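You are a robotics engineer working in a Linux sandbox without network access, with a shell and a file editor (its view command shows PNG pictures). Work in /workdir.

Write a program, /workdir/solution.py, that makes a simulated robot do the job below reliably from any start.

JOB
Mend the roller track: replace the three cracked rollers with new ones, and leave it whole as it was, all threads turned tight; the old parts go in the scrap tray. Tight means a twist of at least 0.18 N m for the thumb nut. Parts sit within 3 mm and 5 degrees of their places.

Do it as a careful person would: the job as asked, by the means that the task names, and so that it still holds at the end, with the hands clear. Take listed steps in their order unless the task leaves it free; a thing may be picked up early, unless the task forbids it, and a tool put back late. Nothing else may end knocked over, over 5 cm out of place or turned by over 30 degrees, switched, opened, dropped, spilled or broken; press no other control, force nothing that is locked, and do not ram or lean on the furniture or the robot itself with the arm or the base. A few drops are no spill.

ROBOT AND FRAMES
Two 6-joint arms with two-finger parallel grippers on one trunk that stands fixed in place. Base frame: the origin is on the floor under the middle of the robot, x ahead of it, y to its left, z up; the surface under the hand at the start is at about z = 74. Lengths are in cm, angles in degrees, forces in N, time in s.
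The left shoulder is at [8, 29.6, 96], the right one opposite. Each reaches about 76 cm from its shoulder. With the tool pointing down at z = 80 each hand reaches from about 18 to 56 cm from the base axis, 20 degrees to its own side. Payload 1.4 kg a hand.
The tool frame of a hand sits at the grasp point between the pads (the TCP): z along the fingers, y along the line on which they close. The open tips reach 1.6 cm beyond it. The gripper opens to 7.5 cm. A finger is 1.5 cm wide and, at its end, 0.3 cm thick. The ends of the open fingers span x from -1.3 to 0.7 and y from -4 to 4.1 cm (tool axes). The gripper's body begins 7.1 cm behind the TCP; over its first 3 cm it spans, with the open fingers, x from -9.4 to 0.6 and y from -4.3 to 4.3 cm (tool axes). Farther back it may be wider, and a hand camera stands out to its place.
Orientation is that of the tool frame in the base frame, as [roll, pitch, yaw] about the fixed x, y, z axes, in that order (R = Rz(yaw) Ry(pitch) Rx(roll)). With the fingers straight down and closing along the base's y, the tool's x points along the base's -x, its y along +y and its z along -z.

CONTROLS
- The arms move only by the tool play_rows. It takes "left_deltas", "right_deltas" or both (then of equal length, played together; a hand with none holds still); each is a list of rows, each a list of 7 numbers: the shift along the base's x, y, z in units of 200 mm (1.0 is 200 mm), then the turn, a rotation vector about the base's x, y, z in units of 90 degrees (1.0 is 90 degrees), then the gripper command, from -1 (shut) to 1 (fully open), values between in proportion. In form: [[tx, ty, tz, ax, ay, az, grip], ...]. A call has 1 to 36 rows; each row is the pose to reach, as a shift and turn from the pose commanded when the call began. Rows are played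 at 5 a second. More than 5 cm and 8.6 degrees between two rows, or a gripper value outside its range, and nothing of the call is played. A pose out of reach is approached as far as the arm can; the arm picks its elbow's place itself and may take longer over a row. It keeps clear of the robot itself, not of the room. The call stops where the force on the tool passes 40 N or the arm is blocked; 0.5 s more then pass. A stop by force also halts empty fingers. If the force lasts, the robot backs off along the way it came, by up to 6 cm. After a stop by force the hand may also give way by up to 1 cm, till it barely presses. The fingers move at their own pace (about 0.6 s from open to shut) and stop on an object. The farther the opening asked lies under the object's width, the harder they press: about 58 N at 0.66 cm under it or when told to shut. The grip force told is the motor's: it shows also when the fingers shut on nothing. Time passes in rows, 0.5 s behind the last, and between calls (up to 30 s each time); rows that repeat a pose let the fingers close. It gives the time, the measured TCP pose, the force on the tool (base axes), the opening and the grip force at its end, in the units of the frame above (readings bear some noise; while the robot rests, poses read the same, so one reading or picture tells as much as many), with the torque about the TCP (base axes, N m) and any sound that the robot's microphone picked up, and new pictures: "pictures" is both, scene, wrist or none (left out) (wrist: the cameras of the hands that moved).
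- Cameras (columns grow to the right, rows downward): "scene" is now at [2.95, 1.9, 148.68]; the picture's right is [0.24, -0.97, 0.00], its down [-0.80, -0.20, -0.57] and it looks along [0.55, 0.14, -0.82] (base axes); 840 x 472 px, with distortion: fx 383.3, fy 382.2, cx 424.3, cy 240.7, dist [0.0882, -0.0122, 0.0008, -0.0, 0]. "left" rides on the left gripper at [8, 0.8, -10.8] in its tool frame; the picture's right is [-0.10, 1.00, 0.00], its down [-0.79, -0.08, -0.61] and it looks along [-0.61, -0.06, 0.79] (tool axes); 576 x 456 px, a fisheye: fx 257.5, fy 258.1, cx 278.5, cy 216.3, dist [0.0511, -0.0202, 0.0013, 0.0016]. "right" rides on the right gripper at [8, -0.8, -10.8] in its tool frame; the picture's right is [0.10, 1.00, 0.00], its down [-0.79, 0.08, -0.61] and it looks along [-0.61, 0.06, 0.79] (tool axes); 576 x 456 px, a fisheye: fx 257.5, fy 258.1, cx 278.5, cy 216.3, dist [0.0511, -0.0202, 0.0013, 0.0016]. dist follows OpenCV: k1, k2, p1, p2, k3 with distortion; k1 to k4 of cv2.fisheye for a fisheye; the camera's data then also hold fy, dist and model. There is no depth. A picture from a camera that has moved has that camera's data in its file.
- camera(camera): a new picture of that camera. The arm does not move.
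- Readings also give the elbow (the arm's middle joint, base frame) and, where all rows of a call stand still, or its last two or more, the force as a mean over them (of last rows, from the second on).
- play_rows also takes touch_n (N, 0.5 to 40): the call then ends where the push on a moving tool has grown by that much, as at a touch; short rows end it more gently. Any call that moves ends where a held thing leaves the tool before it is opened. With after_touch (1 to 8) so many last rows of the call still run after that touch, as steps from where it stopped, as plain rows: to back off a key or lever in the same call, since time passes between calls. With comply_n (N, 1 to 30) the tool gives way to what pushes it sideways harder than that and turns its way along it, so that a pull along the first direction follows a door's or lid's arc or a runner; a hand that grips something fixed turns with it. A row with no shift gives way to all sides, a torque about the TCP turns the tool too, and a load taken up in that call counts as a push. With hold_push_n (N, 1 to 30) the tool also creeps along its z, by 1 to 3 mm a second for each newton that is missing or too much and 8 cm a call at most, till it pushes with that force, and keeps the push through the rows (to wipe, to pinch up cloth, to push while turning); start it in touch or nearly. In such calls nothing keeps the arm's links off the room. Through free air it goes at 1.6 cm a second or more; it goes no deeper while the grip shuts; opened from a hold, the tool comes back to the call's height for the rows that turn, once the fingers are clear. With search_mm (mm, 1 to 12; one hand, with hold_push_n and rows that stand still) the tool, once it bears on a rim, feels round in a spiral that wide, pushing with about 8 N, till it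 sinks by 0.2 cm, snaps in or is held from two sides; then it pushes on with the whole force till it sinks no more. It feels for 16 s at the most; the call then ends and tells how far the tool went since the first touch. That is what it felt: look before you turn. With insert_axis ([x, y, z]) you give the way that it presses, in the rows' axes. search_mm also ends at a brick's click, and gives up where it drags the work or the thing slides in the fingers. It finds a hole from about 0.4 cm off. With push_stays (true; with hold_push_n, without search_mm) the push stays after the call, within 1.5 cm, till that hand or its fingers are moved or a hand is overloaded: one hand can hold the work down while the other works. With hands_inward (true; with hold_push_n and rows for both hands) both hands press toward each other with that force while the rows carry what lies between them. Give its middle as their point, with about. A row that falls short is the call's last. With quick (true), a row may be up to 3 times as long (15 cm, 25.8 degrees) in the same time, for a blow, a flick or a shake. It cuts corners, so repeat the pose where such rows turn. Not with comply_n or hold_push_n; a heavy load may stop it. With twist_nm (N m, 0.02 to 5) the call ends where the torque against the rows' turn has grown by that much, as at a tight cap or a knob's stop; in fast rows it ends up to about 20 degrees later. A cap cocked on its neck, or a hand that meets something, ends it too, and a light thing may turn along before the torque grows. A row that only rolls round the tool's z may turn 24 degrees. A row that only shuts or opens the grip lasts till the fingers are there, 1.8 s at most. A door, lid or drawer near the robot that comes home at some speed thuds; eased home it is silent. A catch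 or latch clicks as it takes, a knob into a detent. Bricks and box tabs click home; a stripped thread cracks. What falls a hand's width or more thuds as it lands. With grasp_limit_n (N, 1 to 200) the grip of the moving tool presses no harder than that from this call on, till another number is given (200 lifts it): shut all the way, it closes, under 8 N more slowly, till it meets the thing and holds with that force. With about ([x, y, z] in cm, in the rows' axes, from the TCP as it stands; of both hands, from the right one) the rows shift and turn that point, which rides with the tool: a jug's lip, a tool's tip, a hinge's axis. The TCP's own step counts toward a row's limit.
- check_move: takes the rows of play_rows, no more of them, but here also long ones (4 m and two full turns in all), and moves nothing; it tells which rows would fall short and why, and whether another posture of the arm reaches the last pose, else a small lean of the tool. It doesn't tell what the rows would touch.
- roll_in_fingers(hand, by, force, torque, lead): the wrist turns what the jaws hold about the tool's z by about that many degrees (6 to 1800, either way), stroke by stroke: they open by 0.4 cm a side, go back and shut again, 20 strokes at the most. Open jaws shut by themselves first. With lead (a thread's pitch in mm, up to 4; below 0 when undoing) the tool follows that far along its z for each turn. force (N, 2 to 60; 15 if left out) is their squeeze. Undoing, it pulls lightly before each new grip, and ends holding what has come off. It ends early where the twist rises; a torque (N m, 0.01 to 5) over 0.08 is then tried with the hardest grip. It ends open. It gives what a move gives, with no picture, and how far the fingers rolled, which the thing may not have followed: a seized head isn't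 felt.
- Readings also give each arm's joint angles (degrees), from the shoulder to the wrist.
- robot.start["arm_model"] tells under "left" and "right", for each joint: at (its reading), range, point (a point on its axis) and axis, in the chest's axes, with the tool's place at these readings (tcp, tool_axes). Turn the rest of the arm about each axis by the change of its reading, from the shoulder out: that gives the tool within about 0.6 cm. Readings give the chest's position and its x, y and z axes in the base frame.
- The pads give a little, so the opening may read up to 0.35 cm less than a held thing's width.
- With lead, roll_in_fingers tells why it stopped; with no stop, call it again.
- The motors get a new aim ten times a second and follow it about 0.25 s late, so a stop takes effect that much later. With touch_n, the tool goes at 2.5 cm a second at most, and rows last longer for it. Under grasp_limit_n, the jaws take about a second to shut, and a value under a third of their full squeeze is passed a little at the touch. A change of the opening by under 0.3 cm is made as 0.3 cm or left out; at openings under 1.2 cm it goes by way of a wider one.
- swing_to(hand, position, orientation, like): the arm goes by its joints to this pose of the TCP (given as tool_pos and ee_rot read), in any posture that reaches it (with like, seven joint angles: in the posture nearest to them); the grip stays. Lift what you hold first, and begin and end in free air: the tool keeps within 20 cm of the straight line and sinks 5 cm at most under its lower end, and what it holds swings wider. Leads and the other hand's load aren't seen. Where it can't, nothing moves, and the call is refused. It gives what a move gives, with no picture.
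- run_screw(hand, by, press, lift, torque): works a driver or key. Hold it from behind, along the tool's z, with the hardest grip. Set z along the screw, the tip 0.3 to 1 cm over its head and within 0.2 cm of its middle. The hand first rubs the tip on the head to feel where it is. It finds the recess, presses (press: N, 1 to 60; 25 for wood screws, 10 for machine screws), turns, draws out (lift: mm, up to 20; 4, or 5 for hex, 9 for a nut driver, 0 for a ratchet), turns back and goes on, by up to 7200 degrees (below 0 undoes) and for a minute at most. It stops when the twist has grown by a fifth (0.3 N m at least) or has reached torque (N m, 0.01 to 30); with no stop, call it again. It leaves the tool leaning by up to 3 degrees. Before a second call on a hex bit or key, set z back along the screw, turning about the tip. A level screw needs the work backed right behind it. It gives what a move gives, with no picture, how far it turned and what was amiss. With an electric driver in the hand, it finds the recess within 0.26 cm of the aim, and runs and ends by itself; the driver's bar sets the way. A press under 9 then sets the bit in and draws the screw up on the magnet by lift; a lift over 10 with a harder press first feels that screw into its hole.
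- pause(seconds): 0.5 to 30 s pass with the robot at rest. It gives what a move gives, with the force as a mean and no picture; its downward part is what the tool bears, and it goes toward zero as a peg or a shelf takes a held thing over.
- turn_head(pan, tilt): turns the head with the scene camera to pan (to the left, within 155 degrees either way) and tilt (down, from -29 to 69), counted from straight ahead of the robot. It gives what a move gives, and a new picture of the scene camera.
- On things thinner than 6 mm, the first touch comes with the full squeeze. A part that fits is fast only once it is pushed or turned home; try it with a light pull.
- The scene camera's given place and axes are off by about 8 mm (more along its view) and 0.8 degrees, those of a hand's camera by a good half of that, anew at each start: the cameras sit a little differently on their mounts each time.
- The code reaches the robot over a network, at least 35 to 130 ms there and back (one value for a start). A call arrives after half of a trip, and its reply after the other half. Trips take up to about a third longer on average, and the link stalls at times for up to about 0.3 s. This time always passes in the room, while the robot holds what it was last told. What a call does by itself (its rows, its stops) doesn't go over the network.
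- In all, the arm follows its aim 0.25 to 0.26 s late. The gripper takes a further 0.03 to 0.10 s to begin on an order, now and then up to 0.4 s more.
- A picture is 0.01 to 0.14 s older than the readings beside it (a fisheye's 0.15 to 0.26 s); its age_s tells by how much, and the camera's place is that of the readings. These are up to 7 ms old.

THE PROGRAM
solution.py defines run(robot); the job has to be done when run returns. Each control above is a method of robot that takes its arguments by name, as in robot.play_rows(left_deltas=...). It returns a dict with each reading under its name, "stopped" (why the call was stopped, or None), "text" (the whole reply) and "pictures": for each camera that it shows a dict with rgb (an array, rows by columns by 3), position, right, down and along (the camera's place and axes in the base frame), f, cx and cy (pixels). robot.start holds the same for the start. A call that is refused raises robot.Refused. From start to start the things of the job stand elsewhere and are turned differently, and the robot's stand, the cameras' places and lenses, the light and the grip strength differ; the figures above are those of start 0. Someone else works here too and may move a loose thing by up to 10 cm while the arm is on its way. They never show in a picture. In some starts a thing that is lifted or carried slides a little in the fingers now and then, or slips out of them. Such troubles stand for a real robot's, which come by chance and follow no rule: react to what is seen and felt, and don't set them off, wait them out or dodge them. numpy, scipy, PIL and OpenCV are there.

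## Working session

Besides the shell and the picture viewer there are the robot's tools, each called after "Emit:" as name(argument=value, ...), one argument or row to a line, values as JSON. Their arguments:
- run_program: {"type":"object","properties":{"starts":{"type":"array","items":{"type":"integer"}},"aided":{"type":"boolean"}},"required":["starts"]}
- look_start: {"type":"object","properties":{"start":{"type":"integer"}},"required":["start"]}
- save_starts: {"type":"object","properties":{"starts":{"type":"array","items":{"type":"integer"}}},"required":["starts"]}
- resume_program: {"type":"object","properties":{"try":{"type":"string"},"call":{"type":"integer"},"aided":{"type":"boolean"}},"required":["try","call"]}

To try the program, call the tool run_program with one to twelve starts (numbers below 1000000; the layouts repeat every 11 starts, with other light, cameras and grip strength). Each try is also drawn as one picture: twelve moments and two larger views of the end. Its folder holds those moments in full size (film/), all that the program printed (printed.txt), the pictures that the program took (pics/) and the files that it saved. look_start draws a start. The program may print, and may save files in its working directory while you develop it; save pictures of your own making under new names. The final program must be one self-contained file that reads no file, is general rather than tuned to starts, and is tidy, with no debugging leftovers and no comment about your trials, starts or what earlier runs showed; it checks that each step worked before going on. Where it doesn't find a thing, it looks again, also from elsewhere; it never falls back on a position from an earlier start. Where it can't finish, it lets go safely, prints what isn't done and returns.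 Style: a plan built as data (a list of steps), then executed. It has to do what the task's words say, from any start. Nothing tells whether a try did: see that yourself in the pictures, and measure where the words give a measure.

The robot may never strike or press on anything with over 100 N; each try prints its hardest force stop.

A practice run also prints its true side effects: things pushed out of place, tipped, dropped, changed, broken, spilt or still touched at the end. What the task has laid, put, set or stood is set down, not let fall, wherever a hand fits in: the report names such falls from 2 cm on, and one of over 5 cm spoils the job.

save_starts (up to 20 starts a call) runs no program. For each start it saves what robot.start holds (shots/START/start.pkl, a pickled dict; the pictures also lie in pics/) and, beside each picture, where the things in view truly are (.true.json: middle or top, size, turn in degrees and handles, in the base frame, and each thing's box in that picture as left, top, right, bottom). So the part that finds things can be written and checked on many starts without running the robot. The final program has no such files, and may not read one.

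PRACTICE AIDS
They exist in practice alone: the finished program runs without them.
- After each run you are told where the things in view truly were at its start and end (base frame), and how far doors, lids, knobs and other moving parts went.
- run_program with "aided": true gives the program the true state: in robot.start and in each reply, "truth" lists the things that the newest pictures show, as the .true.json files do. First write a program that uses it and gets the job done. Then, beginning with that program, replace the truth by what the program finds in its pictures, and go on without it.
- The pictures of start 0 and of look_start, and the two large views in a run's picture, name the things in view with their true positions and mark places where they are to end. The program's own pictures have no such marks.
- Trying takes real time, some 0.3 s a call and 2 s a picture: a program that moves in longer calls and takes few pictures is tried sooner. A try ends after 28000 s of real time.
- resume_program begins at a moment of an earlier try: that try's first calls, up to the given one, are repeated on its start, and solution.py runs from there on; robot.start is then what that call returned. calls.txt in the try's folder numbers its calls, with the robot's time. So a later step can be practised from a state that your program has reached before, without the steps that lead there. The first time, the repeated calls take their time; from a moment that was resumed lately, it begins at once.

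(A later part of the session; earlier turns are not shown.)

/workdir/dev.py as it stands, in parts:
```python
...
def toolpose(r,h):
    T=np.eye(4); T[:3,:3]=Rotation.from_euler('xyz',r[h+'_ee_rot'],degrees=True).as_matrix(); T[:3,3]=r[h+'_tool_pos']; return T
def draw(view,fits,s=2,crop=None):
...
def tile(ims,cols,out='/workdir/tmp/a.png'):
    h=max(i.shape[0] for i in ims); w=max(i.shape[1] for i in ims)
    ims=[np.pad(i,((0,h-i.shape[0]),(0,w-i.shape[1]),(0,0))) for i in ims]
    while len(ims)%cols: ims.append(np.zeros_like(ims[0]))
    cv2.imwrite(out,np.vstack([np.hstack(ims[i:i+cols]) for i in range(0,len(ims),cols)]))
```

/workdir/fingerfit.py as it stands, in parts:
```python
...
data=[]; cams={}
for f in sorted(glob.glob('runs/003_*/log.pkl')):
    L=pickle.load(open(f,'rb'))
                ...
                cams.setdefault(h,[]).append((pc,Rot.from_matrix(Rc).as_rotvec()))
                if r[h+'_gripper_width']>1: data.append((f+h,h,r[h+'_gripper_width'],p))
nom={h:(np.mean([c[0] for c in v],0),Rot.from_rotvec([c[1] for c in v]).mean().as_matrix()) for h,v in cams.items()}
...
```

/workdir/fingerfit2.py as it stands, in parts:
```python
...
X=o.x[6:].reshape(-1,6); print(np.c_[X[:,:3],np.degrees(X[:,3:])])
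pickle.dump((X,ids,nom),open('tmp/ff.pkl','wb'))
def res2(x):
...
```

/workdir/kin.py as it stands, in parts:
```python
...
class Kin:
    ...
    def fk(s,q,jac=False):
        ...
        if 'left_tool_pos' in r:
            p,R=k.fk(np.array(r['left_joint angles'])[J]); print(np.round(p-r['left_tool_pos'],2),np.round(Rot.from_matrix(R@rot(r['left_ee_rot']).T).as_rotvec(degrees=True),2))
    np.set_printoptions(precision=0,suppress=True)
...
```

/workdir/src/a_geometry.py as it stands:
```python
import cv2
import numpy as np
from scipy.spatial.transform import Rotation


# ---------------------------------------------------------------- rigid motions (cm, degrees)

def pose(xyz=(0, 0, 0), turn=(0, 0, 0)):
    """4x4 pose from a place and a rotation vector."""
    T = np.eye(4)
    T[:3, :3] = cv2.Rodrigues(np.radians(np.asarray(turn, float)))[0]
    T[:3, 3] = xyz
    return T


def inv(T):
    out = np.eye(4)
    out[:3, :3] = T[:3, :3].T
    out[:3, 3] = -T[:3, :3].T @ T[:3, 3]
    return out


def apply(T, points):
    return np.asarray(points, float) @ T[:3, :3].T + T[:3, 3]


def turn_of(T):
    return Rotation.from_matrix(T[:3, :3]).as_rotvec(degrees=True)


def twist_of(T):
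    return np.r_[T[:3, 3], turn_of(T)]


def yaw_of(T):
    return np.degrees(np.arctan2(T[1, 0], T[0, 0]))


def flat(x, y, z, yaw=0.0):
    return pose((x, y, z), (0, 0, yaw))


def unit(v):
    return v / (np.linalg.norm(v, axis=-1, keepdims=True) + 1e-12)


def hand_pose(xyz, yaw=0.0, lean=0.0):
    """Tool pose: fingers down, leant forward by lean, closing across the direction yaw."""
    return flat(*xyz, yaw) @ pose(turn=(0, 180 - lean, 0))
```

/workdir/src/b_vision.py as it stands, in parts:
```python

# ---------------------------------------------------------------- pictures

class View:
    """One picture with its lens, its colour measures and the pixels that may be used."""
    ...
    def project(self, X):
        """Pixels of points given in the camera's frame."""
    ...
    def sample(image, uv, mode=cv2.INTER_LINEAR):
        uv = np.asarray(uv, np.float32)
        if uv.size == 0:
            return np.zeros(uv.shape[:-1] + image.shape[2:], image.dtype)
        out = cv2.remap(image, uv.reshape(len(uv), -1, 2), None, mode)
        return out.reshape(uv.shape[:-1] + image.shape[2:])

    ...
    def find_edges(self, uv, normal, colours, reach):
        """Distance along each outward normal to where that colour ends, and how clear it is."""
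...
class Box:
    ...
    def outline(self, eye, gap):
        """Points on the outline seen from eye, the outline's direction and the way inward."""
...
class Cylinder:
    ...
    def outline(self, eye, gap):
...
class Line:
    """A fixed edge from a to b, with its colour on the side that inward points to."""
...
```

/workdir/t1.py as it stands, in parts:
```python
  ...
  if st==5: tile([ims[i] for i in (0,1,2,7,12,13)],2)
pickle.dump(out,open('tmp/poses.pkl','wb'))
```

View /workdir/tmp/a.png

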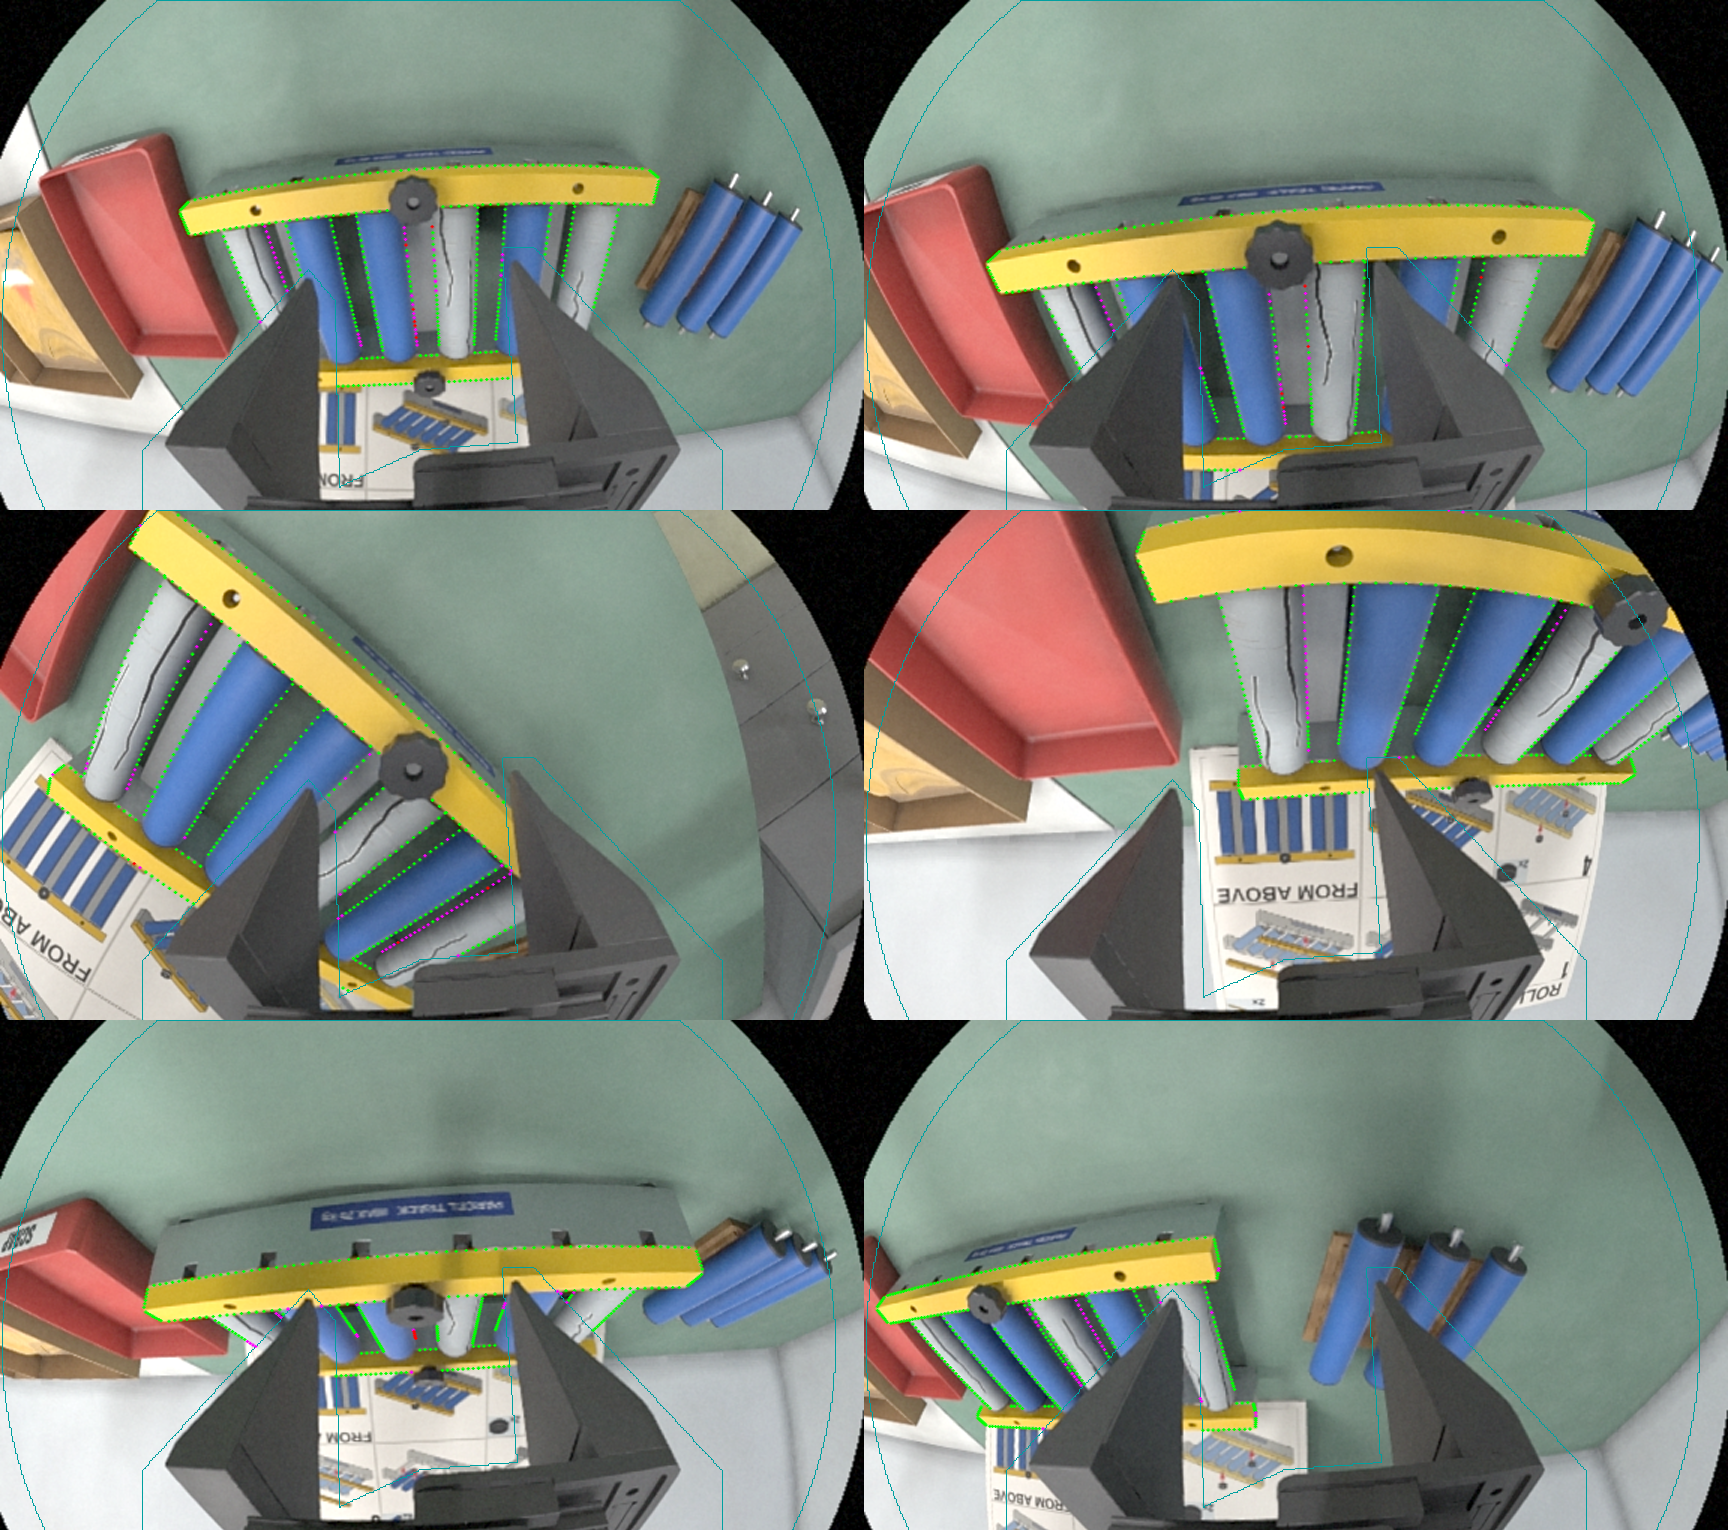

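```bash
cd /workdir; cat > ff3.py <<'EOF'
from dev import *
from scipy.optimize import least_squares
np.set_printoptions(precision=3)
data=[]
for f in sorted(glob.glob('runs/003_*/log.pkl')):
    L=pickle.load(open(f,'rb'))
    for t,r in L:
        if t=='grip':
            for h in ('left','right'):
                v=View(r['pictures'][h]); v.free[:]=1
                if r[h+'_gripper_width']>7: print(h,twist_of(inv(toolpose(r,h))@v.read),end=' | ')
                if r[h+'_gripper_width']>1: data.append((f+h,h,r[h+'_gripper_width'],v))
    s=pickle.load(open(f"shots/{f.split('start')[1].split('/')[0]}/start.pkl",'rb'))
    print('start',[ (inv(toolpose(s,h))@View(s['pictures'][h]).read)[:3,3] for h in ('left','right')])
X,ids,nom=pickle.load(open('tmp/ff.pkl','rb'))
def NOM(h):
    T=np.eye(4); T[:3,:3]=nom[h][1]; T[:3,3]=[8,.8 if h=='left' else -.8,-10.8]; return T
def cam(h,x):
    T=NOM(h)@pose(turn=x[3:]); T[:3,3]+=x[:3]; return T
X=np.array([[-0.497,-0.102,0.323],[-0.145,0.055,0.603],[0.662,0.016,-0.297],[-0.032,0.229,-0.002],[-0.159,0.32,-0.474],[0.097,0.243,0.514],[-0.806,-0.126,0.128],[0.426,0.244,-1.01]]); X=np.c_[X,np.zeros((8,3))]
V=np.array([[1.0,.05,-6.9],[1.0,2.6,-6.5],[.9,2.5,-5.4],[.88,1.7,-3.6],[.88,.85,-1.7],[.9,.5,0],[.9,.27,1.11],[.9,.03,1.13],[-.39,.03,.97],[-2.1,0.03,-.9],[-4,.03,-2.9]])
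segs=[(1,2,3),(2,3,8),(3,4,8),(4,5,8),(5,6,6),(6,7,2),(7,8,5),(8,9,8),(9,10,8)]
def pts(V,w,sg):
    P=[];D=[];S=[]
    for k,(a,b,n) in enumerate(segs):
        for s in (np.arange(n)+.5)/n:
            if k==5: s=.35+.3*s
            P.append(V[a]+s*(V[b]-V[a])); D.append(V[b]-V[a]); S.append(k)
    P=np.array(P)+[0,w/2,0]; return P*[1,sg,1],np.array(D)*[1,sg,1],np.array(S)
V0=V.copy()
for it,reach in enumerate((8,6,4,3,2.5,2,2)):
    obs=[]
    for key,h,w,v in data:
        for sg in (-1,1):
            P,D,S=pts(V,w,sg); T=inv(cam(h,X[ids.index(key)])); uv=v.project(apply(T,P)); t=unit(v.project(apply(T,P+.01*D))-uv)
            n=t[:,::-1]*[1,-1]*(-sg)
            off,cl=v.find_edges(uv,n,np.array(['dark']*len(uv)),reach)
            if w<3: cl[S>5]=0
            obs.append((uv+off[:,None]*n,n,cl))
    def res(x):
        V=x[:33].reshape(-1,3); X=x[33:].reshape(-1,6); r=[]; o=iter(obs)
        for key,h,w,v in data:
            T=inv(cam(h,X[ids.index(key)]))
            for sg in (-1,1):
                tg,n,cl=next(o); r.append(np.sum((v.project(apply(T,pts(V,w,sg)[0]))-tg)*n,1)*cl/.5)
        return np.r_[np.concatenate(r),(X[:,:3]/.3).ravel(),(X[:,3:]/.3).ravel(),((V-V0)/[1,1,.5]).ravel(),(V[6]-V[7])[[0,2]]/.02]
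    o=least_squares(res,np.r_[V.ravel(),X.ravel()],loss='soft_l1',max_nfev=4)
    V=o.x[:33].reshape(-1,3); X=o.x[33:].reshape(-1,6); print(reach,np.sqrt(np.mean(o.fun**2)),np.mean(np.concatenate([c for _,_,c in obs])))
print(V); print(X)
pickle.dump((V,X,ids,{h:NOM(h) for h in nom}),open('tmp/ff3.pkl','wb'))
ims=[]
for key,h,w,v in [data[i] for i in (0,5,24,25)]:
    im=draw(v,[],3); T=inv(cam(h,X[ids.index(key)]))
    for sg in (-1,1):
        for p in v.project(apply(T,pts(V,w,sg)[0])): cv2.circle(im,tuple(np.round(((p+.5)*3-.5)).astype(int)),1,(0,0,255),-1)
    ims.append(cv2.resize(im[450:1050,250:1500],None,fx=.7,fy=.7,interpolation=cv2.INTER_AREA))
tile(ims,2)
EOF
OMP_NUM_THREADS=1 python3 ff3.py
```

```text
left [  7.913   0.693 -10.842 -28.441 -31.402  91.705] | right [  7.993  -0.764 -10.818 -30.556 -27.831  81.009] | start [array([  8.019,   0.667, -10.883]), array([  7.99 ,  -0.783, -10.81 ])]
left [  7.961   0.707 -10.865 -28.499 -31.343  91.785] | right [  7.994  -0.789 -10.753 -30.66  -27.702  81.099] | start [array([  8.   ,   0.719, -10.84 ]), array([  8.019,  -0.795, -10.761])]
left [  7.971   0.7   -10.91  -28.489 -31.253  91.803] | right [  7.99   -0.78  -10.818 -30.539 -27.629  81.114] | start [array([  8.096,   0.733, -10.888]), array([  8.012,  -0.725, -10.759])]
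left [  7.873   0.766 -10.701 -28.525 -31.333  91.815] | right [  7.976  -0.789 -10.758 -30.51  -27.792  81.142] | start [array([  7.89 ,   0.794, -10.864]), array([  7.993,  -0.834, -10.791])]
8 3.675214086209332 0.9054129464285714
6 3.5673054581726626 0.8995535714285714
4 3.050582740128927 0.8401227678571429
3 2.4496711522560406 0.7290736607142857
2.5 2.058529567164624 0.6409040178571429
2 1.3074402064377402 0.509765625
2 1.3562725882206552 0.6978236607142857
[[ 1.     0.05  -6.9  ]
 [ 0.972  2.567 -6.506]
 [ 0.801  2.377 -5.444]
 [ 0.829  1.638 -3.628]
 [ 0.878  0.824 -1.686]
 [ 0.881  0.485 -0.003]
 [ 0.912  0.274  1.12 ]
 [ 0.912  0.011  1.139]
 [-0.392 -0.019  0.979]
 [-2.092  0.081 -0.908]
 [-3.976  0.191 -2.923]]
[[-0.448 -0.149  0.327  0.004 -0.01   0.005]
 [-0.151  0.202  0.607 -0.001  0.034 -0.006]
 [ 0.728  0.094 -0.262  0.016  0.022  0.004]
 [-0.031  0.226 -0.003 -0.    -0.005 -0.008]
 [-0.142  0.17  -0.466 -0.    -0.037  0.001]
 [ 0.108  0.394  0.529 -0.     0.037 -0.001]
 [-0.828  0.047  0.136 -0.002  0.04  -0.005]
 [ 0.454  0.3   -1.012  0.003  0.013 -0.006]]
```

View /workdir/tmp/a.png

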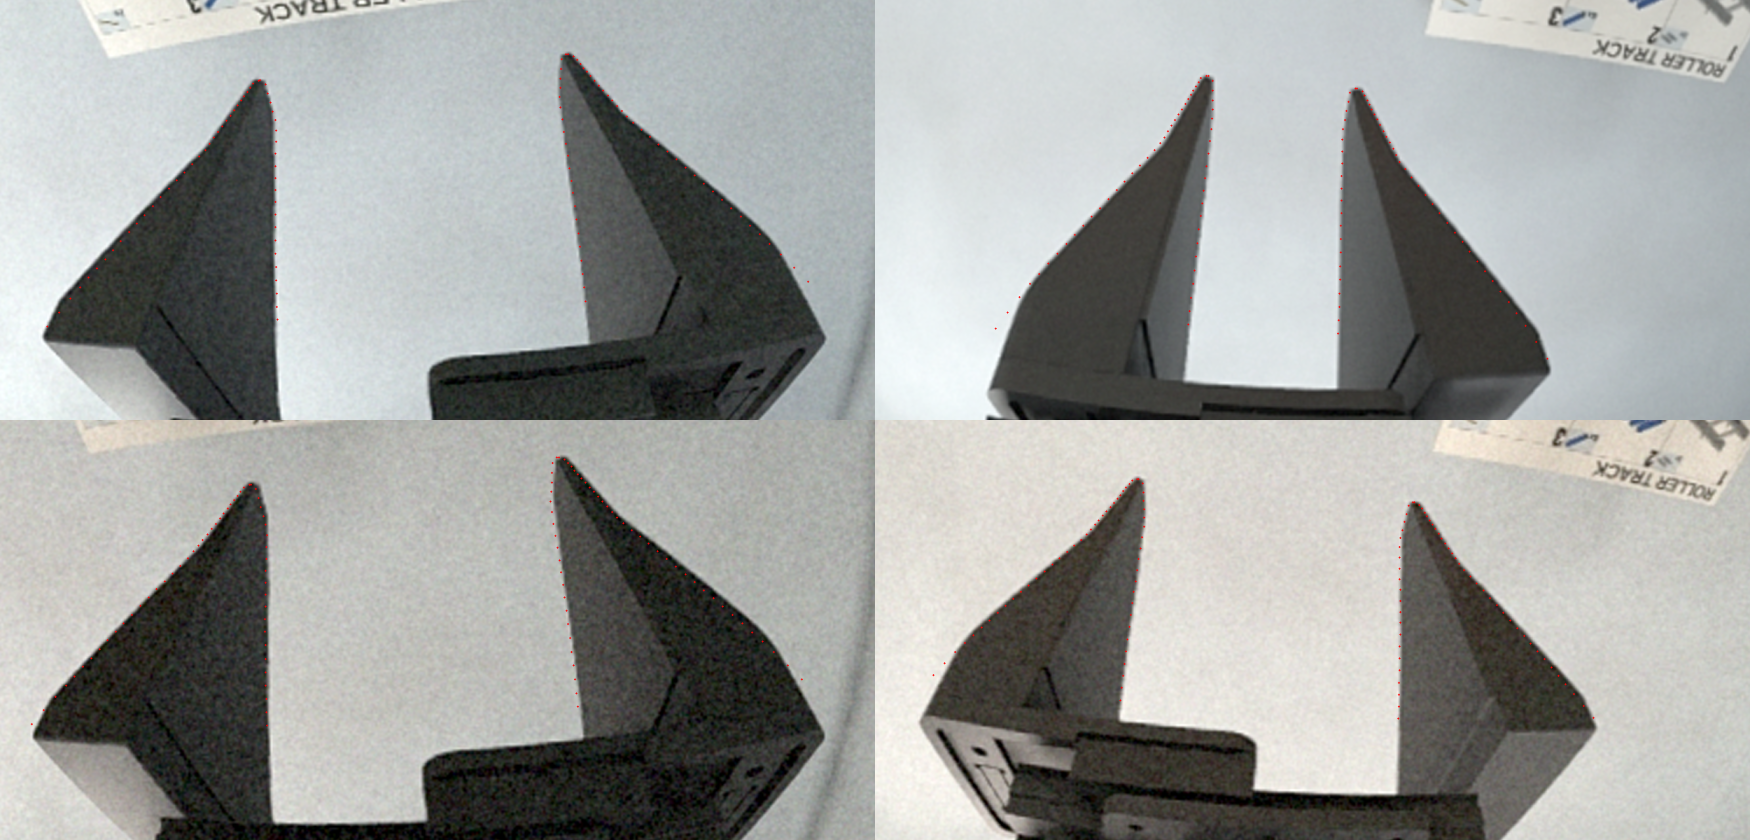

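```bash
cd /workdir; python3 - <<'EOF'
s=open('ff3.py').read()
s=s.replace("segs=[(1,2,3),(2,3,8)","segs=[(2,3,0),(2,3,8)").replace("[.9,2.5,-5.4]","[.9,2.1,-4.6]")
s=s.replace("""    o=least_squares(res,np.r_[V.ravel(),X.ravel()],loss='soft_l1',max_nfev=4)
    V=o.x[:33].reshape(-1,3); X=o.x[33:].reshape(-1,6); print(reach,np.sqrt(np.mean(o.fun**2)),np.mean(np.concatenate([c for _,_,c in obs])))""",
"""    x=np.r_[V.ravel(),X.ravel()]
    for _ in range(2):
        r=res(x); Jm=np.stack([(res(x+1e-4*e)-r)/1e-4 for e in np.eye(len(x))],1); n=sum(len(c) for _,_,c in obs)
        w=np.ones(len(r)); w[:n]=1/(1+(r[:n]/reach)**2)
        x=x-np.linalg.solve(Jm.T@(Jm*w[:,None]),Jm.T@(w*r))
    V=x[:33].reshape(-1,3); X=x[33:].reshape(-1,6); print(reach,np.sqrt(np.mean(r[:n]**2))/2,np.median(np.abs(r[:n]))/2,np.mean(np.concatenate([c for _,_,c in obs])))""")
s=s.replace("if r[h+'_gripper_width']>7: print","if 0: print").replace("    print('start',","    ('start',")
open('ff3.py','w').write(s)
EOF
OMP_NUM_THREADS=1 python3 ff3.py
```

```text
8 0.14283915125890256 0.08041652014670864 0.9009433962264151
6 0.12234363017631819 0.06597451774534946 0.9009433962264151
4 0.11637918880547249 0.06110476781284982 0.9009433962264151
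3 0.11116599599837756 0.05823371018162851 0.9009433962264151
2.5 0.11045734962391178 0.057649725894010774 0.9009433962264151
2 0.11190705290264609 0.05740617694062897 0.9009433962264151
2 0.1115131862111544 0.05589282176725782 0.9009433962264151
[[ 1.     0.05  -6.9  ]
 [ 1.     2.6   -6.5  ]
 [ 0.953  1.999 -4.611]
 [ 0.958  1.56  -3.577]
 [ 0.941  0.756 -1.617]
 [ 0.932  0.339  0.752]
 [ 0.923  0.261  1.114]
 [ 0.908  0.027  1.121]
 [-0.13   0.013  1.162]
 [-1.456  0.014 -0.281]
 [-3.82   0.172 -2.935]]
[[-0.454 -0.182  0.286  0.04   0.22  -0.029]
 [-0.101  0.139  0.556 -0.037  0.214  0.111]
 [ 0.693 -0.047 -0.364  0.36   0.525  0.029]
 [ 0.005  0.306 -0.047 -0.019 -0.355 -0.224]
 [-0.107  0.239 -0.528 -0.084 -0.07  -0.157]
 [ 0.142  0.321  0.467 -0.046  0.086  0.067]
 [-0.766 -0.199  0.101 -0.204  0.75  -0.134]
 [ 0.467  0.333 -1.053  0.006 -0.21  -0.066]]
```

Emit:
save_starts(
  starts=[11,12,13,14,15,16,17,18,19,20,21,22,23,24,25,26,27,28,29,30],
)

```text
shots/11: start.pkl, pics/000_scene.true.json, pics/000_right.true.json, pics/000_left.true.json
shots/12: start.pkl, pics/000_scene.true.json, pics/000_right.true.json, pics/000_left.true.json
shots/13: start.pkl, pics/000_scene.true.json, pics/000_right.true.json, pics/000_left.true.json
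shots/14: start.pkl, pics/000_scene.true.json, pics/000_right.true.json, pics/000_left.true.json
shots/15: start.pkl, pics/000_scene.true.json, pics/000_right.true.json, pics/000_left.true.json
shots/16: start.pkl, pics/000_scene.true.json, pics/000_right.true.json, pics/000_left.true.json
shots/17: start.pkl, pics/000_scene.true.json, pics/000_right.true.json, pics/000_left.true.json
shots/18: start.pkl, pics/000_scene.true.json, pics/000_right.true.json, pics/000_left.true.json
shots/19: start.pkl, pics/000_scene.true.json, pics/000_right.true.json, pics/000_left.true.json
shots/20: start.pkl, pics/000_scene.true.json, pics/000_right.true.json, pics/000_left.true.json
shots/21: start.pkl, pics/000_scene.true.json, pics/000_right.true.json, pics/000_left.true.json
shots/22: start.pkl, pics/000_scene.true.json, pics/000_right.true.json, pics/000_left.true.json
shots/23: start.pkl, pics/000_scene.true.json, pics/000_right.true.json, pics/000_left.true.json
shots/24: start.pkl, pics/000_scene.true.json, pics/000_right.true.json, pics/000_left.true.json
shots/25: start.pkl, pics/000_scene.true.json, pics/000_right.true.json, pics/000_left.true.json
shots/26: start.pkl, pics/000_scene.true.json, pics/000_right.true.json, pics/000_left.true.json
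shots/27: start.pkl, pics/000_scene.true.json, pics/000_right.true.json, pics/000_left.true.json
shots/28: start.pkl, pics/000_scene.true.json, pics/000_right.true.json, pics/000_left.true.json
shots/29: start.pkl, pics/000_scene.true.json, pics/000_right.true.json, pics/000_left.true.json
shots/30: start.pkl, pics/000_scene.true.json, pics/000_right.true.json, pics/000_left.true.json
```

```bash
cd /workdir; cat > ff4.py <<'EOF'
from dev import *
V,X,ids,NOM=pickle.load(open('tmp/ff3.pkl','rb'))
def fingers(w):
    S=[]
    for sg in (-1,1):
        P=(V+[0,w/2,0])*[1,sg,1]
        for a in range(2,10): S.append(Line(P[a],P[a+1],(0,-sg,0) if a<6 else (0,0,-1) if a==6 else (0,sg,0),'dark'))
    return S
out=[]
for st in range(31):
    s=pickle.load(open(f'shots/{st}/start.pkl','rb'))
    for h in ('left','right'):
        v=View(s['pictures'][h]); S=fingers(s[h+'_gripper_width']); g=inv(NOM[h])
        pts=np.concatenate([l.outline(None,.25) for l in S]); 
        D=np.stack(np.meshgrid(*[np.arange(-1.4,1.41,.1)]*3),-1).reshape(-1,3)
        a=v.sample(v.sharp['light'],v.project(apply(g,pts[None,:,0]+D[:,None]+.12*pts[None,:,2]))); b=v.sample(v.sharp['light'],v.project(apply(g,pts[None,:,0]+D[:,None]-.12*pts[None,:,2])))
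        d=D[np.argmax(np.clip(b-a,-10,12).mean(1))]
        f=Fit(v,S,g,[1,1,1,.3,.3,.3],reaches=(4,3,2,2),gap=.25,begin=g@pose(d))
        c=inv(f.T); x=c[:3,3]-NOM[h][:3,3]
        if f.share>.6: out.append(np.r_[x,f.share,h=='left'])
out=np.array(out); print(len(out),out.mean(0),out.std(0),[out[out[:,4]==k].mean(0) for k in (0,1)],np.abs(out).max(0))
for st in range(11,31):
    T={t['name']:t for c in ('scene','left','right') for t in json.load(open(f'shots/{st}/pics/000_{c}.true.json'))['things']}
    print(st,[(T[n].get('centre',T[n].get('top'))[:2],T[n]['yaw']) for n in ('track frame','scrap','roller rest') if n in T]) if st<15 or st>27 else 0
EOF
OMP_NUM_THREADS=1 python3 ff4.py
```

```text
62 [ 0.28  0.08 -0.4   0.86  0.5 ] [0.42 0.23 0.46 0.07 0.5 ] [array([ 0.36,  0.11, -0.41,  0.88,  0.  ]), array([ 0.2 ,  0.05, -0.4 ,  0.84,  1.  ])] [1.15 0.5  1.45 0.99 1.  ]
11 [([54.2, 12.7], -84.0), ([52.8, -13.3], -90.0), ([43.8, 41.6], -66.0)]
12 [([55.5, 19.2], -86.0), ([57.8, -8.3], -90.0), ([48.9, 46.4], -95.0)]
13 [([53.8, 13.7], -80.0), ([52.8, -13.3], -90.0)]
14 [([53.1, 19.4], -84.0), ([52.8, -8.3], -90.0)]
28 [([54.3, 14.0], -86.0), ([52.8, -13.3], -90.0)]
29 [([54.8, 12.6], -85.0), ([52.8, -13.3], -90.0), ([42.8, 42.6], -77.0)]
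30 [([54.5, 13.6], -89.0), ([52.8, -13.3], -90.0)]
```

```bash
cd /workdir; cat > t2.py <<'EOF'
from dev import *
from kin import Kin,J
V,X,ids,NOM=pickle.load(open('tmp/ff3.pkl','rb')); out=pickle.load(open('tmp/poses.pkl','rb'))
for st in (5,3,10,6):
    k=Kin(pickle.load(open(f'shots/{st}/start.pkl','rb')),'left'); x=X[ids.index(f'runs/003_start{st}/log.pklleft')]
    M=NOM['left']@pose(turn=x[3:]); M[:3,3]+=x[:3]+[-.23,0,.45]; print(st); qp=None
    for r,C,read in out[st]:
        q=np.array(r['left_joint angles'])[J]; p,R,Jm,_,_=k.fk(q,True); T=toolpose(r,'left'); true=C@inv(M)
        e=np.r_[true[:3,3]-T[:3,3],np.radians(turn_of(true@inv(T)))]
        print(np.round(q),e[:3],np.degrees(e[3:]),np.degrees(np.linalg.solve(Jm,e)),'' if qp is None else np.sign(np.round(q-qp)).astype(int)); qp=q
EOF
python3 t2.py
```

```text
5
[22. 40. 62. 72. 92. 26.] [0.08 0.01 0.05] [-0.22 -0.64  0.94] [-0.09 -0.68  0.97 -0.94  0.1   0.85] 
[21. 51. 61. 68. 90. 25.] [ 0.06 -0.08 -0.  ] [-0.3  -0.58  0.73] [-0.02 -0.64  1.08 -1.1  -0.08  0.71] [-1  1 -1 -1 -1 -1]
[18. 44. 74. 62. 90. 72.] [0.06 0.   0.07] [-0.13 -0.58  0.71] [-0.03 -0.65  0.91 -0.86  0.06  0.68] [-1 -1  1 -1  0  1]
[21. 51. 61. 68. 90. 25.] [0.15 0.1  0.01] [-0.32 -0.58  0.95] [-0.28 -0.62  1.01 -1.05 -0.09  0.66] [ 1  1 -1  1  0 -1]
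[ 26.  51.  62.  68.  90. -30.] [ 0.   -0.01 -0.06] [-0.17 -0.57  1.  ] [-0.03 -0.55  1.07 -1.1   0.09  0.97] [ 1  0  1  0  0 -1]
[21. 51. 61. 68. 90. 25.] [ 0.05 -0.08 -0.02] [-0.27 -0.49  0.65] [-0.01 -0.52  0.9  -0.93 -0.08  0.64] [-1  0  0  0  0  1]
[ 26.  29.  98.  30. 102.  27.] [-0.02  0.1   0.13] [-0.73 -0.56  0.55] [-0.24 -0.81  1.09 -1.01 -0.26  0.45] [ 1 -1  1 -1  1  1]
[ 37.  50.  63.  39. 112.  35.] [-0.06  0.11 -0.01] [-0.66 -0.28  0.47] [-0.13 -0.83  1.65 -1.25 -0.16  0.5 ] [ 1  1 -1  1  1  1]
[ 21.  30.  98.  20. 104.  20.] [-0.12 -0.07  0.18] [-0.72 -0.5   0.24] [-0.01 -0.78  0.98 -0.81 -0.3   0.48] [-1 -1  1 -1 -1 -1]
[  6.  24. 108.  14.  96.   8.] [-0.09 -0.02  0.32] [-0.77 -0.56  0.47] [-0.18 -0.86  0.68 -0.4  -0.41  0.65] [-1 -1  1 -1 -1 -1]
[ 20.  30.  98.  20. 104.  20.] [-0.09  0.05  0.22] [-0.79 -0.51  0.4 ] [-0.19 -0.84  1.   -0.8  -0.36  0.49] [ 1  1 -1  1  1  1]
[18. 41. 76. 44. 98. 21.] [-0.06 -0.1   0.12] [-0.65 -0.64  0.36] [ 0.   -0.9   1.35 -1.21 -0.28  0.48] [-1  1 -1  1 -1  1]
[ 32.  17. 122.  11. 110.  31.] [-0.06  0.1   0.18] [-0.81 -0.46  0.38] [-0.25 -0.85  0.92 -0.76 -0.32  0.35] [ 1 -1  1 -1  1  1]
[ -4.  21. 101.  47.  90.   0.] [0.   0.04 0.35] [-0.46 -0.76  0.85] [-0.33 -0.87  0.37 -0.23 -0.41  0.61] [-1  1 -1  1 -1 -1]
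3
[16. 32. 76. 67. 92. 22.] [0.01 0.16 0.09] [ 0.86 -0.16  0.69] [ 0.1  -0.05 -0.17  0.32  0.94  0.72] 
[15. 42. 76. 61. 90. 21.] [ 0.07 -0.01  0.1 ] [1.04 0.16 0.42] [ 0.31  0.51 -1.1   1.01  0.96  0.73] [-1  1  0 -1 -1 -1]
[11. 36. 86. 57. 90. 67.] [0.03 0.11 0.07] [1.13 0.22 0.57] [ 0.25  0.21 -0.67  0.88  1.07  0.81] [-1 -1  1 -1  0  1]
[14. 43. 76. 62. 90. 20.] [0.17 0.14 0.09] [0.95 0.11 0.73] [ 0.04  0.54 -1.16  0.95  0.89  0.77] [ 1  1 -1  1  0 -1]
[ 20.  42.  78.  61.  90. -34.] [0.05 0.06 0.12] [ 1.06 -0.06  0.77] [ 0.22  0.4  -0.83  0.74  1.02  0.99] [ 1 -1  1 -1  0 -1]
[15. 42. 76. 61. 90. 20.] [ 0.06 -0.04  0.07] [1.03 0.2  0.41] [ 0.34  0.55 -1.11  1.02  0.94  0.75] [-1  1 -1  1  0  1]
[ 18.  22. 109.  26. 100.  22.] [-0.05  0.21  0.07] [0.67 0.07 0.84] [ 0.06 -0.03 -0.18  0.58  0.92  0.59] [ 1 -1  1 -1  1  1]
[ 32.  40.  81.  30. 111.  33.] [0.07 0.24 0.01] [0.93 0.03 0.85] [ 0.06  0.44 -0.85  1.08  1.12  0.45] [ 1  1 -1  1  1  1]
[ 13.  24. 108.  15. 101.  16.] [-0.19 -0.06  0.04] [0.59 0.18 0.71] [ 0.47 -0.1  -0.07  0.61  1.09  0.7 ] [-1 -1  1 -1 -1 -1]
[ -2.  19. 115.  10.  92.   3.] [-0.28 -0.05  0.05] [0.29 0.53 1.02] [ 0.37 -0.31  0.06  0.79  1.05  0.96] [-1 -1  1 -1 -1 -1]
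[ 13.  24. 108.  15. 101.  16.] [-0.17  0.15  0.08] [0.6  0.18 0.92] [ 0.2  -0.19 -0.03  0.66  1.07  0.66] [ 1  1 -1  1  1  1]
[11. 34. 87. 39. 96. 16.] [-0.12 -0.06  0.11] [0.71 0.2  0.63] [ 0.39  0.02 -0.35  0.74  0.95  0.75] [-1  1 -1  1 -1  0]
[ 25.  10. 132.   7. 107.  26.] [-0.02  0.18  0.07] [0.79 0.07 0.99] [ 0.23  0.1  -0.44  0.95  1.21  0.72] [ 1 -1  1 -1  1  1]
[-13.  19. 105.  47.  88.  -7.] [-0.29 -0.17  0.31] [0.51 0.55 0.8 ] [ 0.43 -0.53 -0.02  0.94  0.82  1.1 ] [-1  1 -1  1 -1 -1]
10
[23. 40. 64. 72. 93. 32.] [-0.01  0.09  0.04] [-0.8  -0.26 -2.82] [-0.18 -0.63  0.95 -1.02 -0.85 -2.96] 
[22. 50. 63. 67. 90. 31.] [ 0.01 -0.04  0.05] [-1.1  -0.14 -2.95] [-0.06 -0.26  0.37 -0.64 -0.96 -3.02] [-1  1  0 -1 -1 -1]
[19. 42. 77. 61. 90. 78.] [-0.18  0.09  0.12] [-0.98 -0.26 -2.7 ] [-0.29 -0.6   0.89 -0.86 -0.84 -2.99] [-1 -1  1 -1  0  1]
[22. 49. 64. 67. 90. 31.] [0.1  0.15 0.06] [-1.14 -0.13 -2.67] [-0.37 -0.26  0.36 -0.63 -1.03 -3.03] [ 1  1 -1  1  0 -1]
[ 27.  50.  63.  67.  90. -24.] [ 0.23 -0.13 -0.09] [-0.83  0.02 -2.69] [-0.02  0.09 -0.06 -0.39 -0.74 -2.71] [ 1  1 -1  1  0 -1]
[22. 49. 64. 67. 90. 31.] [-0.03 -0.04  0.  ] [-1.03 -0.1  -3.01] [-0.03 -0.27  0.48 -0.7  -0.92 -3.04] [-1 -1  1  0  0  1]
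[ 27.  30.  98.  32. 104.  33.] [-0.1   0.15  0.07] [ 0.34  0.25 -2.9 ] [-0.23 -0.41  0.48 -0.45 -0.93 -3.08] [ 1 -1  1 -1  1  1]
[ 37.  53.  57.  43. 114.  40.] [-0.06  0.17 -0.09] [ 1.19  0.51 -2.7 ] [-0.12 -0.17  0.46 -0.46 -0.67 -3.1 ] [ 1  1 -1  1  1  1]
[ 22.  29. 100.  20. 107.  26.] [-0.23 -0.07  0.11] [ 0.98  0.29 -3.08] [ 0.14 -0.5   0.51 -0.29 -0.83 -3.07] [-1 -1  1 -1 -1 -1]
[  8.  21. 112.  14. 100.  14.] [-0.24 -0.1   0.23] [ 1.02 -0.07 -2.98] [ 0.19 -0.83  0.72 -0.3  -0.69 -2.93] [-1 -1  1 -1 -1 -1]
[ 22.  29. 100.  20. 107.  26.] [-0.15  0.16  0.15] [ 1.    0.19 -2.82] [-0.15 -0.58  0.59 -0.38 -0.81 -3.12] [ 1  1 -1  1  1  1]
[ 19.  40.  78.  44. 100.  26.] [-0.14 -0.04  0.1 ] [ 0.14 -0.01 -3.11] [ 0.06 -0.53  0.7  -0.63 -0.8  -2.99] [-1  1 -1  1 -1  0]
[ 35.  19. 120.  15. 114.  38.] [-0.13  0.04  0.05] [ 1.07  0.39 -2.67] [ 0.06 -0.23  0.15 -0.13 -0.56 -2.86] [ 1 -1  1 -1  1  1]
[ -2.  16. 108.  46.  91.   6.] [-0.15 -0.06  0.28] [-0.41 -0.59 -3.01] [-0.01 -1.    0.66 -0.27 -0.97 -2.9 ] [-1 -1 -1  1 -1 -1]
6
[22. 39. 65. 71. 92. 26.] [0.08 0.09 0.06] [-1.07 -0.25  0.39] [-0.51 -0.66  0.95 -0.92 -0.91 -0.06] 
[20. 49. 64. 67. 90. 25.] [ 0.04 -0.01  0.02] [-1.22 -0.09  0.19] [-0.42 -0.5   0.86 -0.87 -1.11 -0.23] [-1  1 -1 -1 -1 -1]
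[17. 42. 76. 61. 90. 71.] [0.06 0.1  0.13] [-1.09 -0.3   0.34] [-0.52 -0.64  0.93 -0.89 -0.95 -0.17] [-1 -1  1 -1  0  1]
[20. 50. 64. 67. 90. 24.] [0.17 0.16 0.03] [-1.21 -0.28  0.51] [-0.66 -0.57  0.94 -1.05 -1.04 -0.16] [ 1  1 -1  1  0 -1]
[ 26.  49.  64.  67.  90. -30.] [ 0.07  0.04 -0.08] [-0.98 -0.03  0.63] [-0.44 -0.33  0.64 -0.76 -0.86  0.19] [ 1  0  1  0  0 -1]
[20. 50. 64. 67. 90. 24.] [ 0.08 -0.01  0.01] [-1.14 -0.14  0.19] [-0.4  -0.41  0.71 -0.82 -1.02 -0.21] [-1  0 -1  0  0  1]
[ 25.  28. 100.  29. 102.  26.] [0.   0.16 0.11] [-1.16 -0.   -0.23] [-0.67 -0.64  0.77 -0.7  -1.31 -0.43] [ 1 -1  1 -1  1  1]
[ 36.  48.  66.  37. 112.  35.] [ 0.01  0.17 -0.07] [-0.76  0.26 -0.21] [-0.43 -0.54  1.11 -0.89 -0.98 -0.22] [ 1  1 -1  1  1  1]
[ 20.  29. 100.  19. 103.  20.] [-0.11 -0.03  0.16] [-0.97 -0.09 -0.54] [-0.33 -0.67  0.73 -0.52 -1.21 -0.26] [-1 -1  1 -1 -1 -1]
[  5.  23. 109.  13.  95.   8.] [-0.06  0.08  0.24] [-1.12 -0.34 -0.33] [-0.6  -0.66  0.51 -0.31 -1.42 -0.15] [-1 -1  1 -1 -1 -1]
[ 20.  29. 100.  18. 103.  20.] [-0.06  0.1   0.19] [-0.99 -0.15 -0.42] [-0.49 -0.73  0.76 -0.58 -1.23 -0.3 ] [ 1  1 -1  1  1  1]
[18. 40. 77. 44. 97. 21.] [-0.01 -0.02  0.13] [-1.1  -0.28 -0.24] [-0.34 -0.69  0.92 -0.86 -1.1  -0.25] [-1  1 -1  1 -1  1]
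[ 32.  16. 124.  10. 109.  30.] [-0.09 -0.02  0.13] [-0.85  0.08 -0.27] [-0.31 -0.59  0.47 -0.3  -0.96 -0.13] [ 1 -1  1 -1  1  1]
[ -5.  21. 102.  47.  90.  -1.] [ 0.07 -0.    0.33] [-1.14 -0.84  0.49] [-0.57 -0.73  0.23 -0.24 -1.21  0.13] [-1  1 -1  1 -1 -1]
```

```bash
cd /workdir; cat > xlib.py <<'EOF'
import pickle
V=np.array([(0.72,2.0,-4.16),(0.73,1.56,-3.13),(0.71,0.756,-1.17),(0.70,0.339,1.20),(0.69,0.26,1.565),(0.68,0.027,1.57),(-0.36,0.013,1.61),(-1.69,0.014,0.17),(-4.05,0.17,-2.49)])
def toolpose(r,h):
    T=np.eye(4); T[:3,:3]=Rotation.from_euler('xyz',r[h+'_ee_rot'],degrees=True).as_matrix(); T[:3,3]=r[h+'_tool_pos']; return T
class X:
    def __init__(s,robot):
        s.r=robot; s.last=robot.start; s.grip={h:robot.start[h+'_gripper_width']/3.75-1 for h in ('left','right')}; s.log=[]
        s.grip={h:min(1,g) for h,g in s.grip.items()}; s.truth=robot.start.get('truth')
    def T(s,h='left'): return toolpose(s.last,h)
    def note(s,tag,r):
        if 'left_tool_pos' in r: s.last=r
        if r.get('truth'): s.truth=r['truth']
        s.log.append((tag,r)); return r
    def extra(s):
        return [l for l in s.last['text'].split('\n') if not l.startswith(('time','left_','right_','chest','head','left joints','right joints'))]
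    def show(s,tag='',h='left'):
        r=s.last; f=lambda a,n=1:np.round(a,n).tolist(); T=inv(s.W)@s.T(h)
        print(tag,'t',r['time'],'p',f(T[:3,3],2),'F',r[h+'_force'],'M',r[h+'_moment'],'w',r[h+'_gripper_width'],r[h+'_gripper_force'],r['stopped'] or '',*s.extra())
    def things(s,*names,near=None,within=4):
        for t in s.truth:
            if 'centre' in t and any(n in t['name'] for n in names):
                p=apply(inv(s.W),t['centre'])
                if near is None or np.linalg.norm(p-near)<within: print('   ',t['name'],np.round(p,2).tolist(),'yaw',t['yaw'],'tilt',t['tilt'],t['foot_top_z'])
    def rel(s,d,rv=(0,0,0),h='left',grip=None,step=3.,astep=7.,hold=1,tag='rel',**kw):
        d=np.array(d,float); rv=np.array(rv,float)
        if grip is not None: s.grip[h]=grip
        n=int(max(1,np.ceil(np.linalg.norm(d)/step),np.ceil(np.linalg.norm(rv)/astep)))
        rows=[[*(d*k/n/20),*(rv*k/n/90),s.grip[h]] for k in range(1,n+1)]
        rows+= [rows[-1]]*hold
        return s.note(tag,s.r.play_rows(**{h+'_deltas':[list(map(float,r)) for r in rows]},**kw))
    def go(s,T,h='left',n=1,**kw):
        for _ in range(n):
            T0=s.T(h); r=s.rel(T[:3,3]-T0[:3,3],turn_of(T@inv(T0)),h,**kw)
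        return r
    def cam(s,c='left',tag='cam'):
        r=s.r.camera(camera=c); r['reading']={k:v for k,v in s.last.items() if k!='pictures'}; return s.note(tag,r)
    def save(s): pickle.dump(s.log,open('log.pkl','wb'))
W5=flat(54.6,13.3,74,4.0)
EOF
cat > exp3.py <<'EOF'
def run(robot):
    x=X(robot); W=x.W=W5
    x.go(hand_pose([28,-38,97]),'right')
    x.go(W@hand_pose((-8.7,0,12)),n=2,grip=.3); x.cam(); x.show('above')
    x.go(W@hand_pose((-8.7,0,8.1)),n=3); x.cam(); x.show('at'); x.things('nut',near=(-8.7,0,7))
    for k in range(8):
        x.note('roll',robot.roll_in_fingers(hand='left',by=-360,force=30,lead=-1)); x.show('roll'); x.cam(); x.things('nut',near=(-8.7,0,7)); x.things('frame')
        if k==0: print(x.last['text'], list(x.last))
        if x.last['left_gripper_force']>5: break
    x.save()
EOF
cat src/a_geometry.py src/b_vision.py xlib.py exp3.py > solution.py
```

```text
(no output)
```

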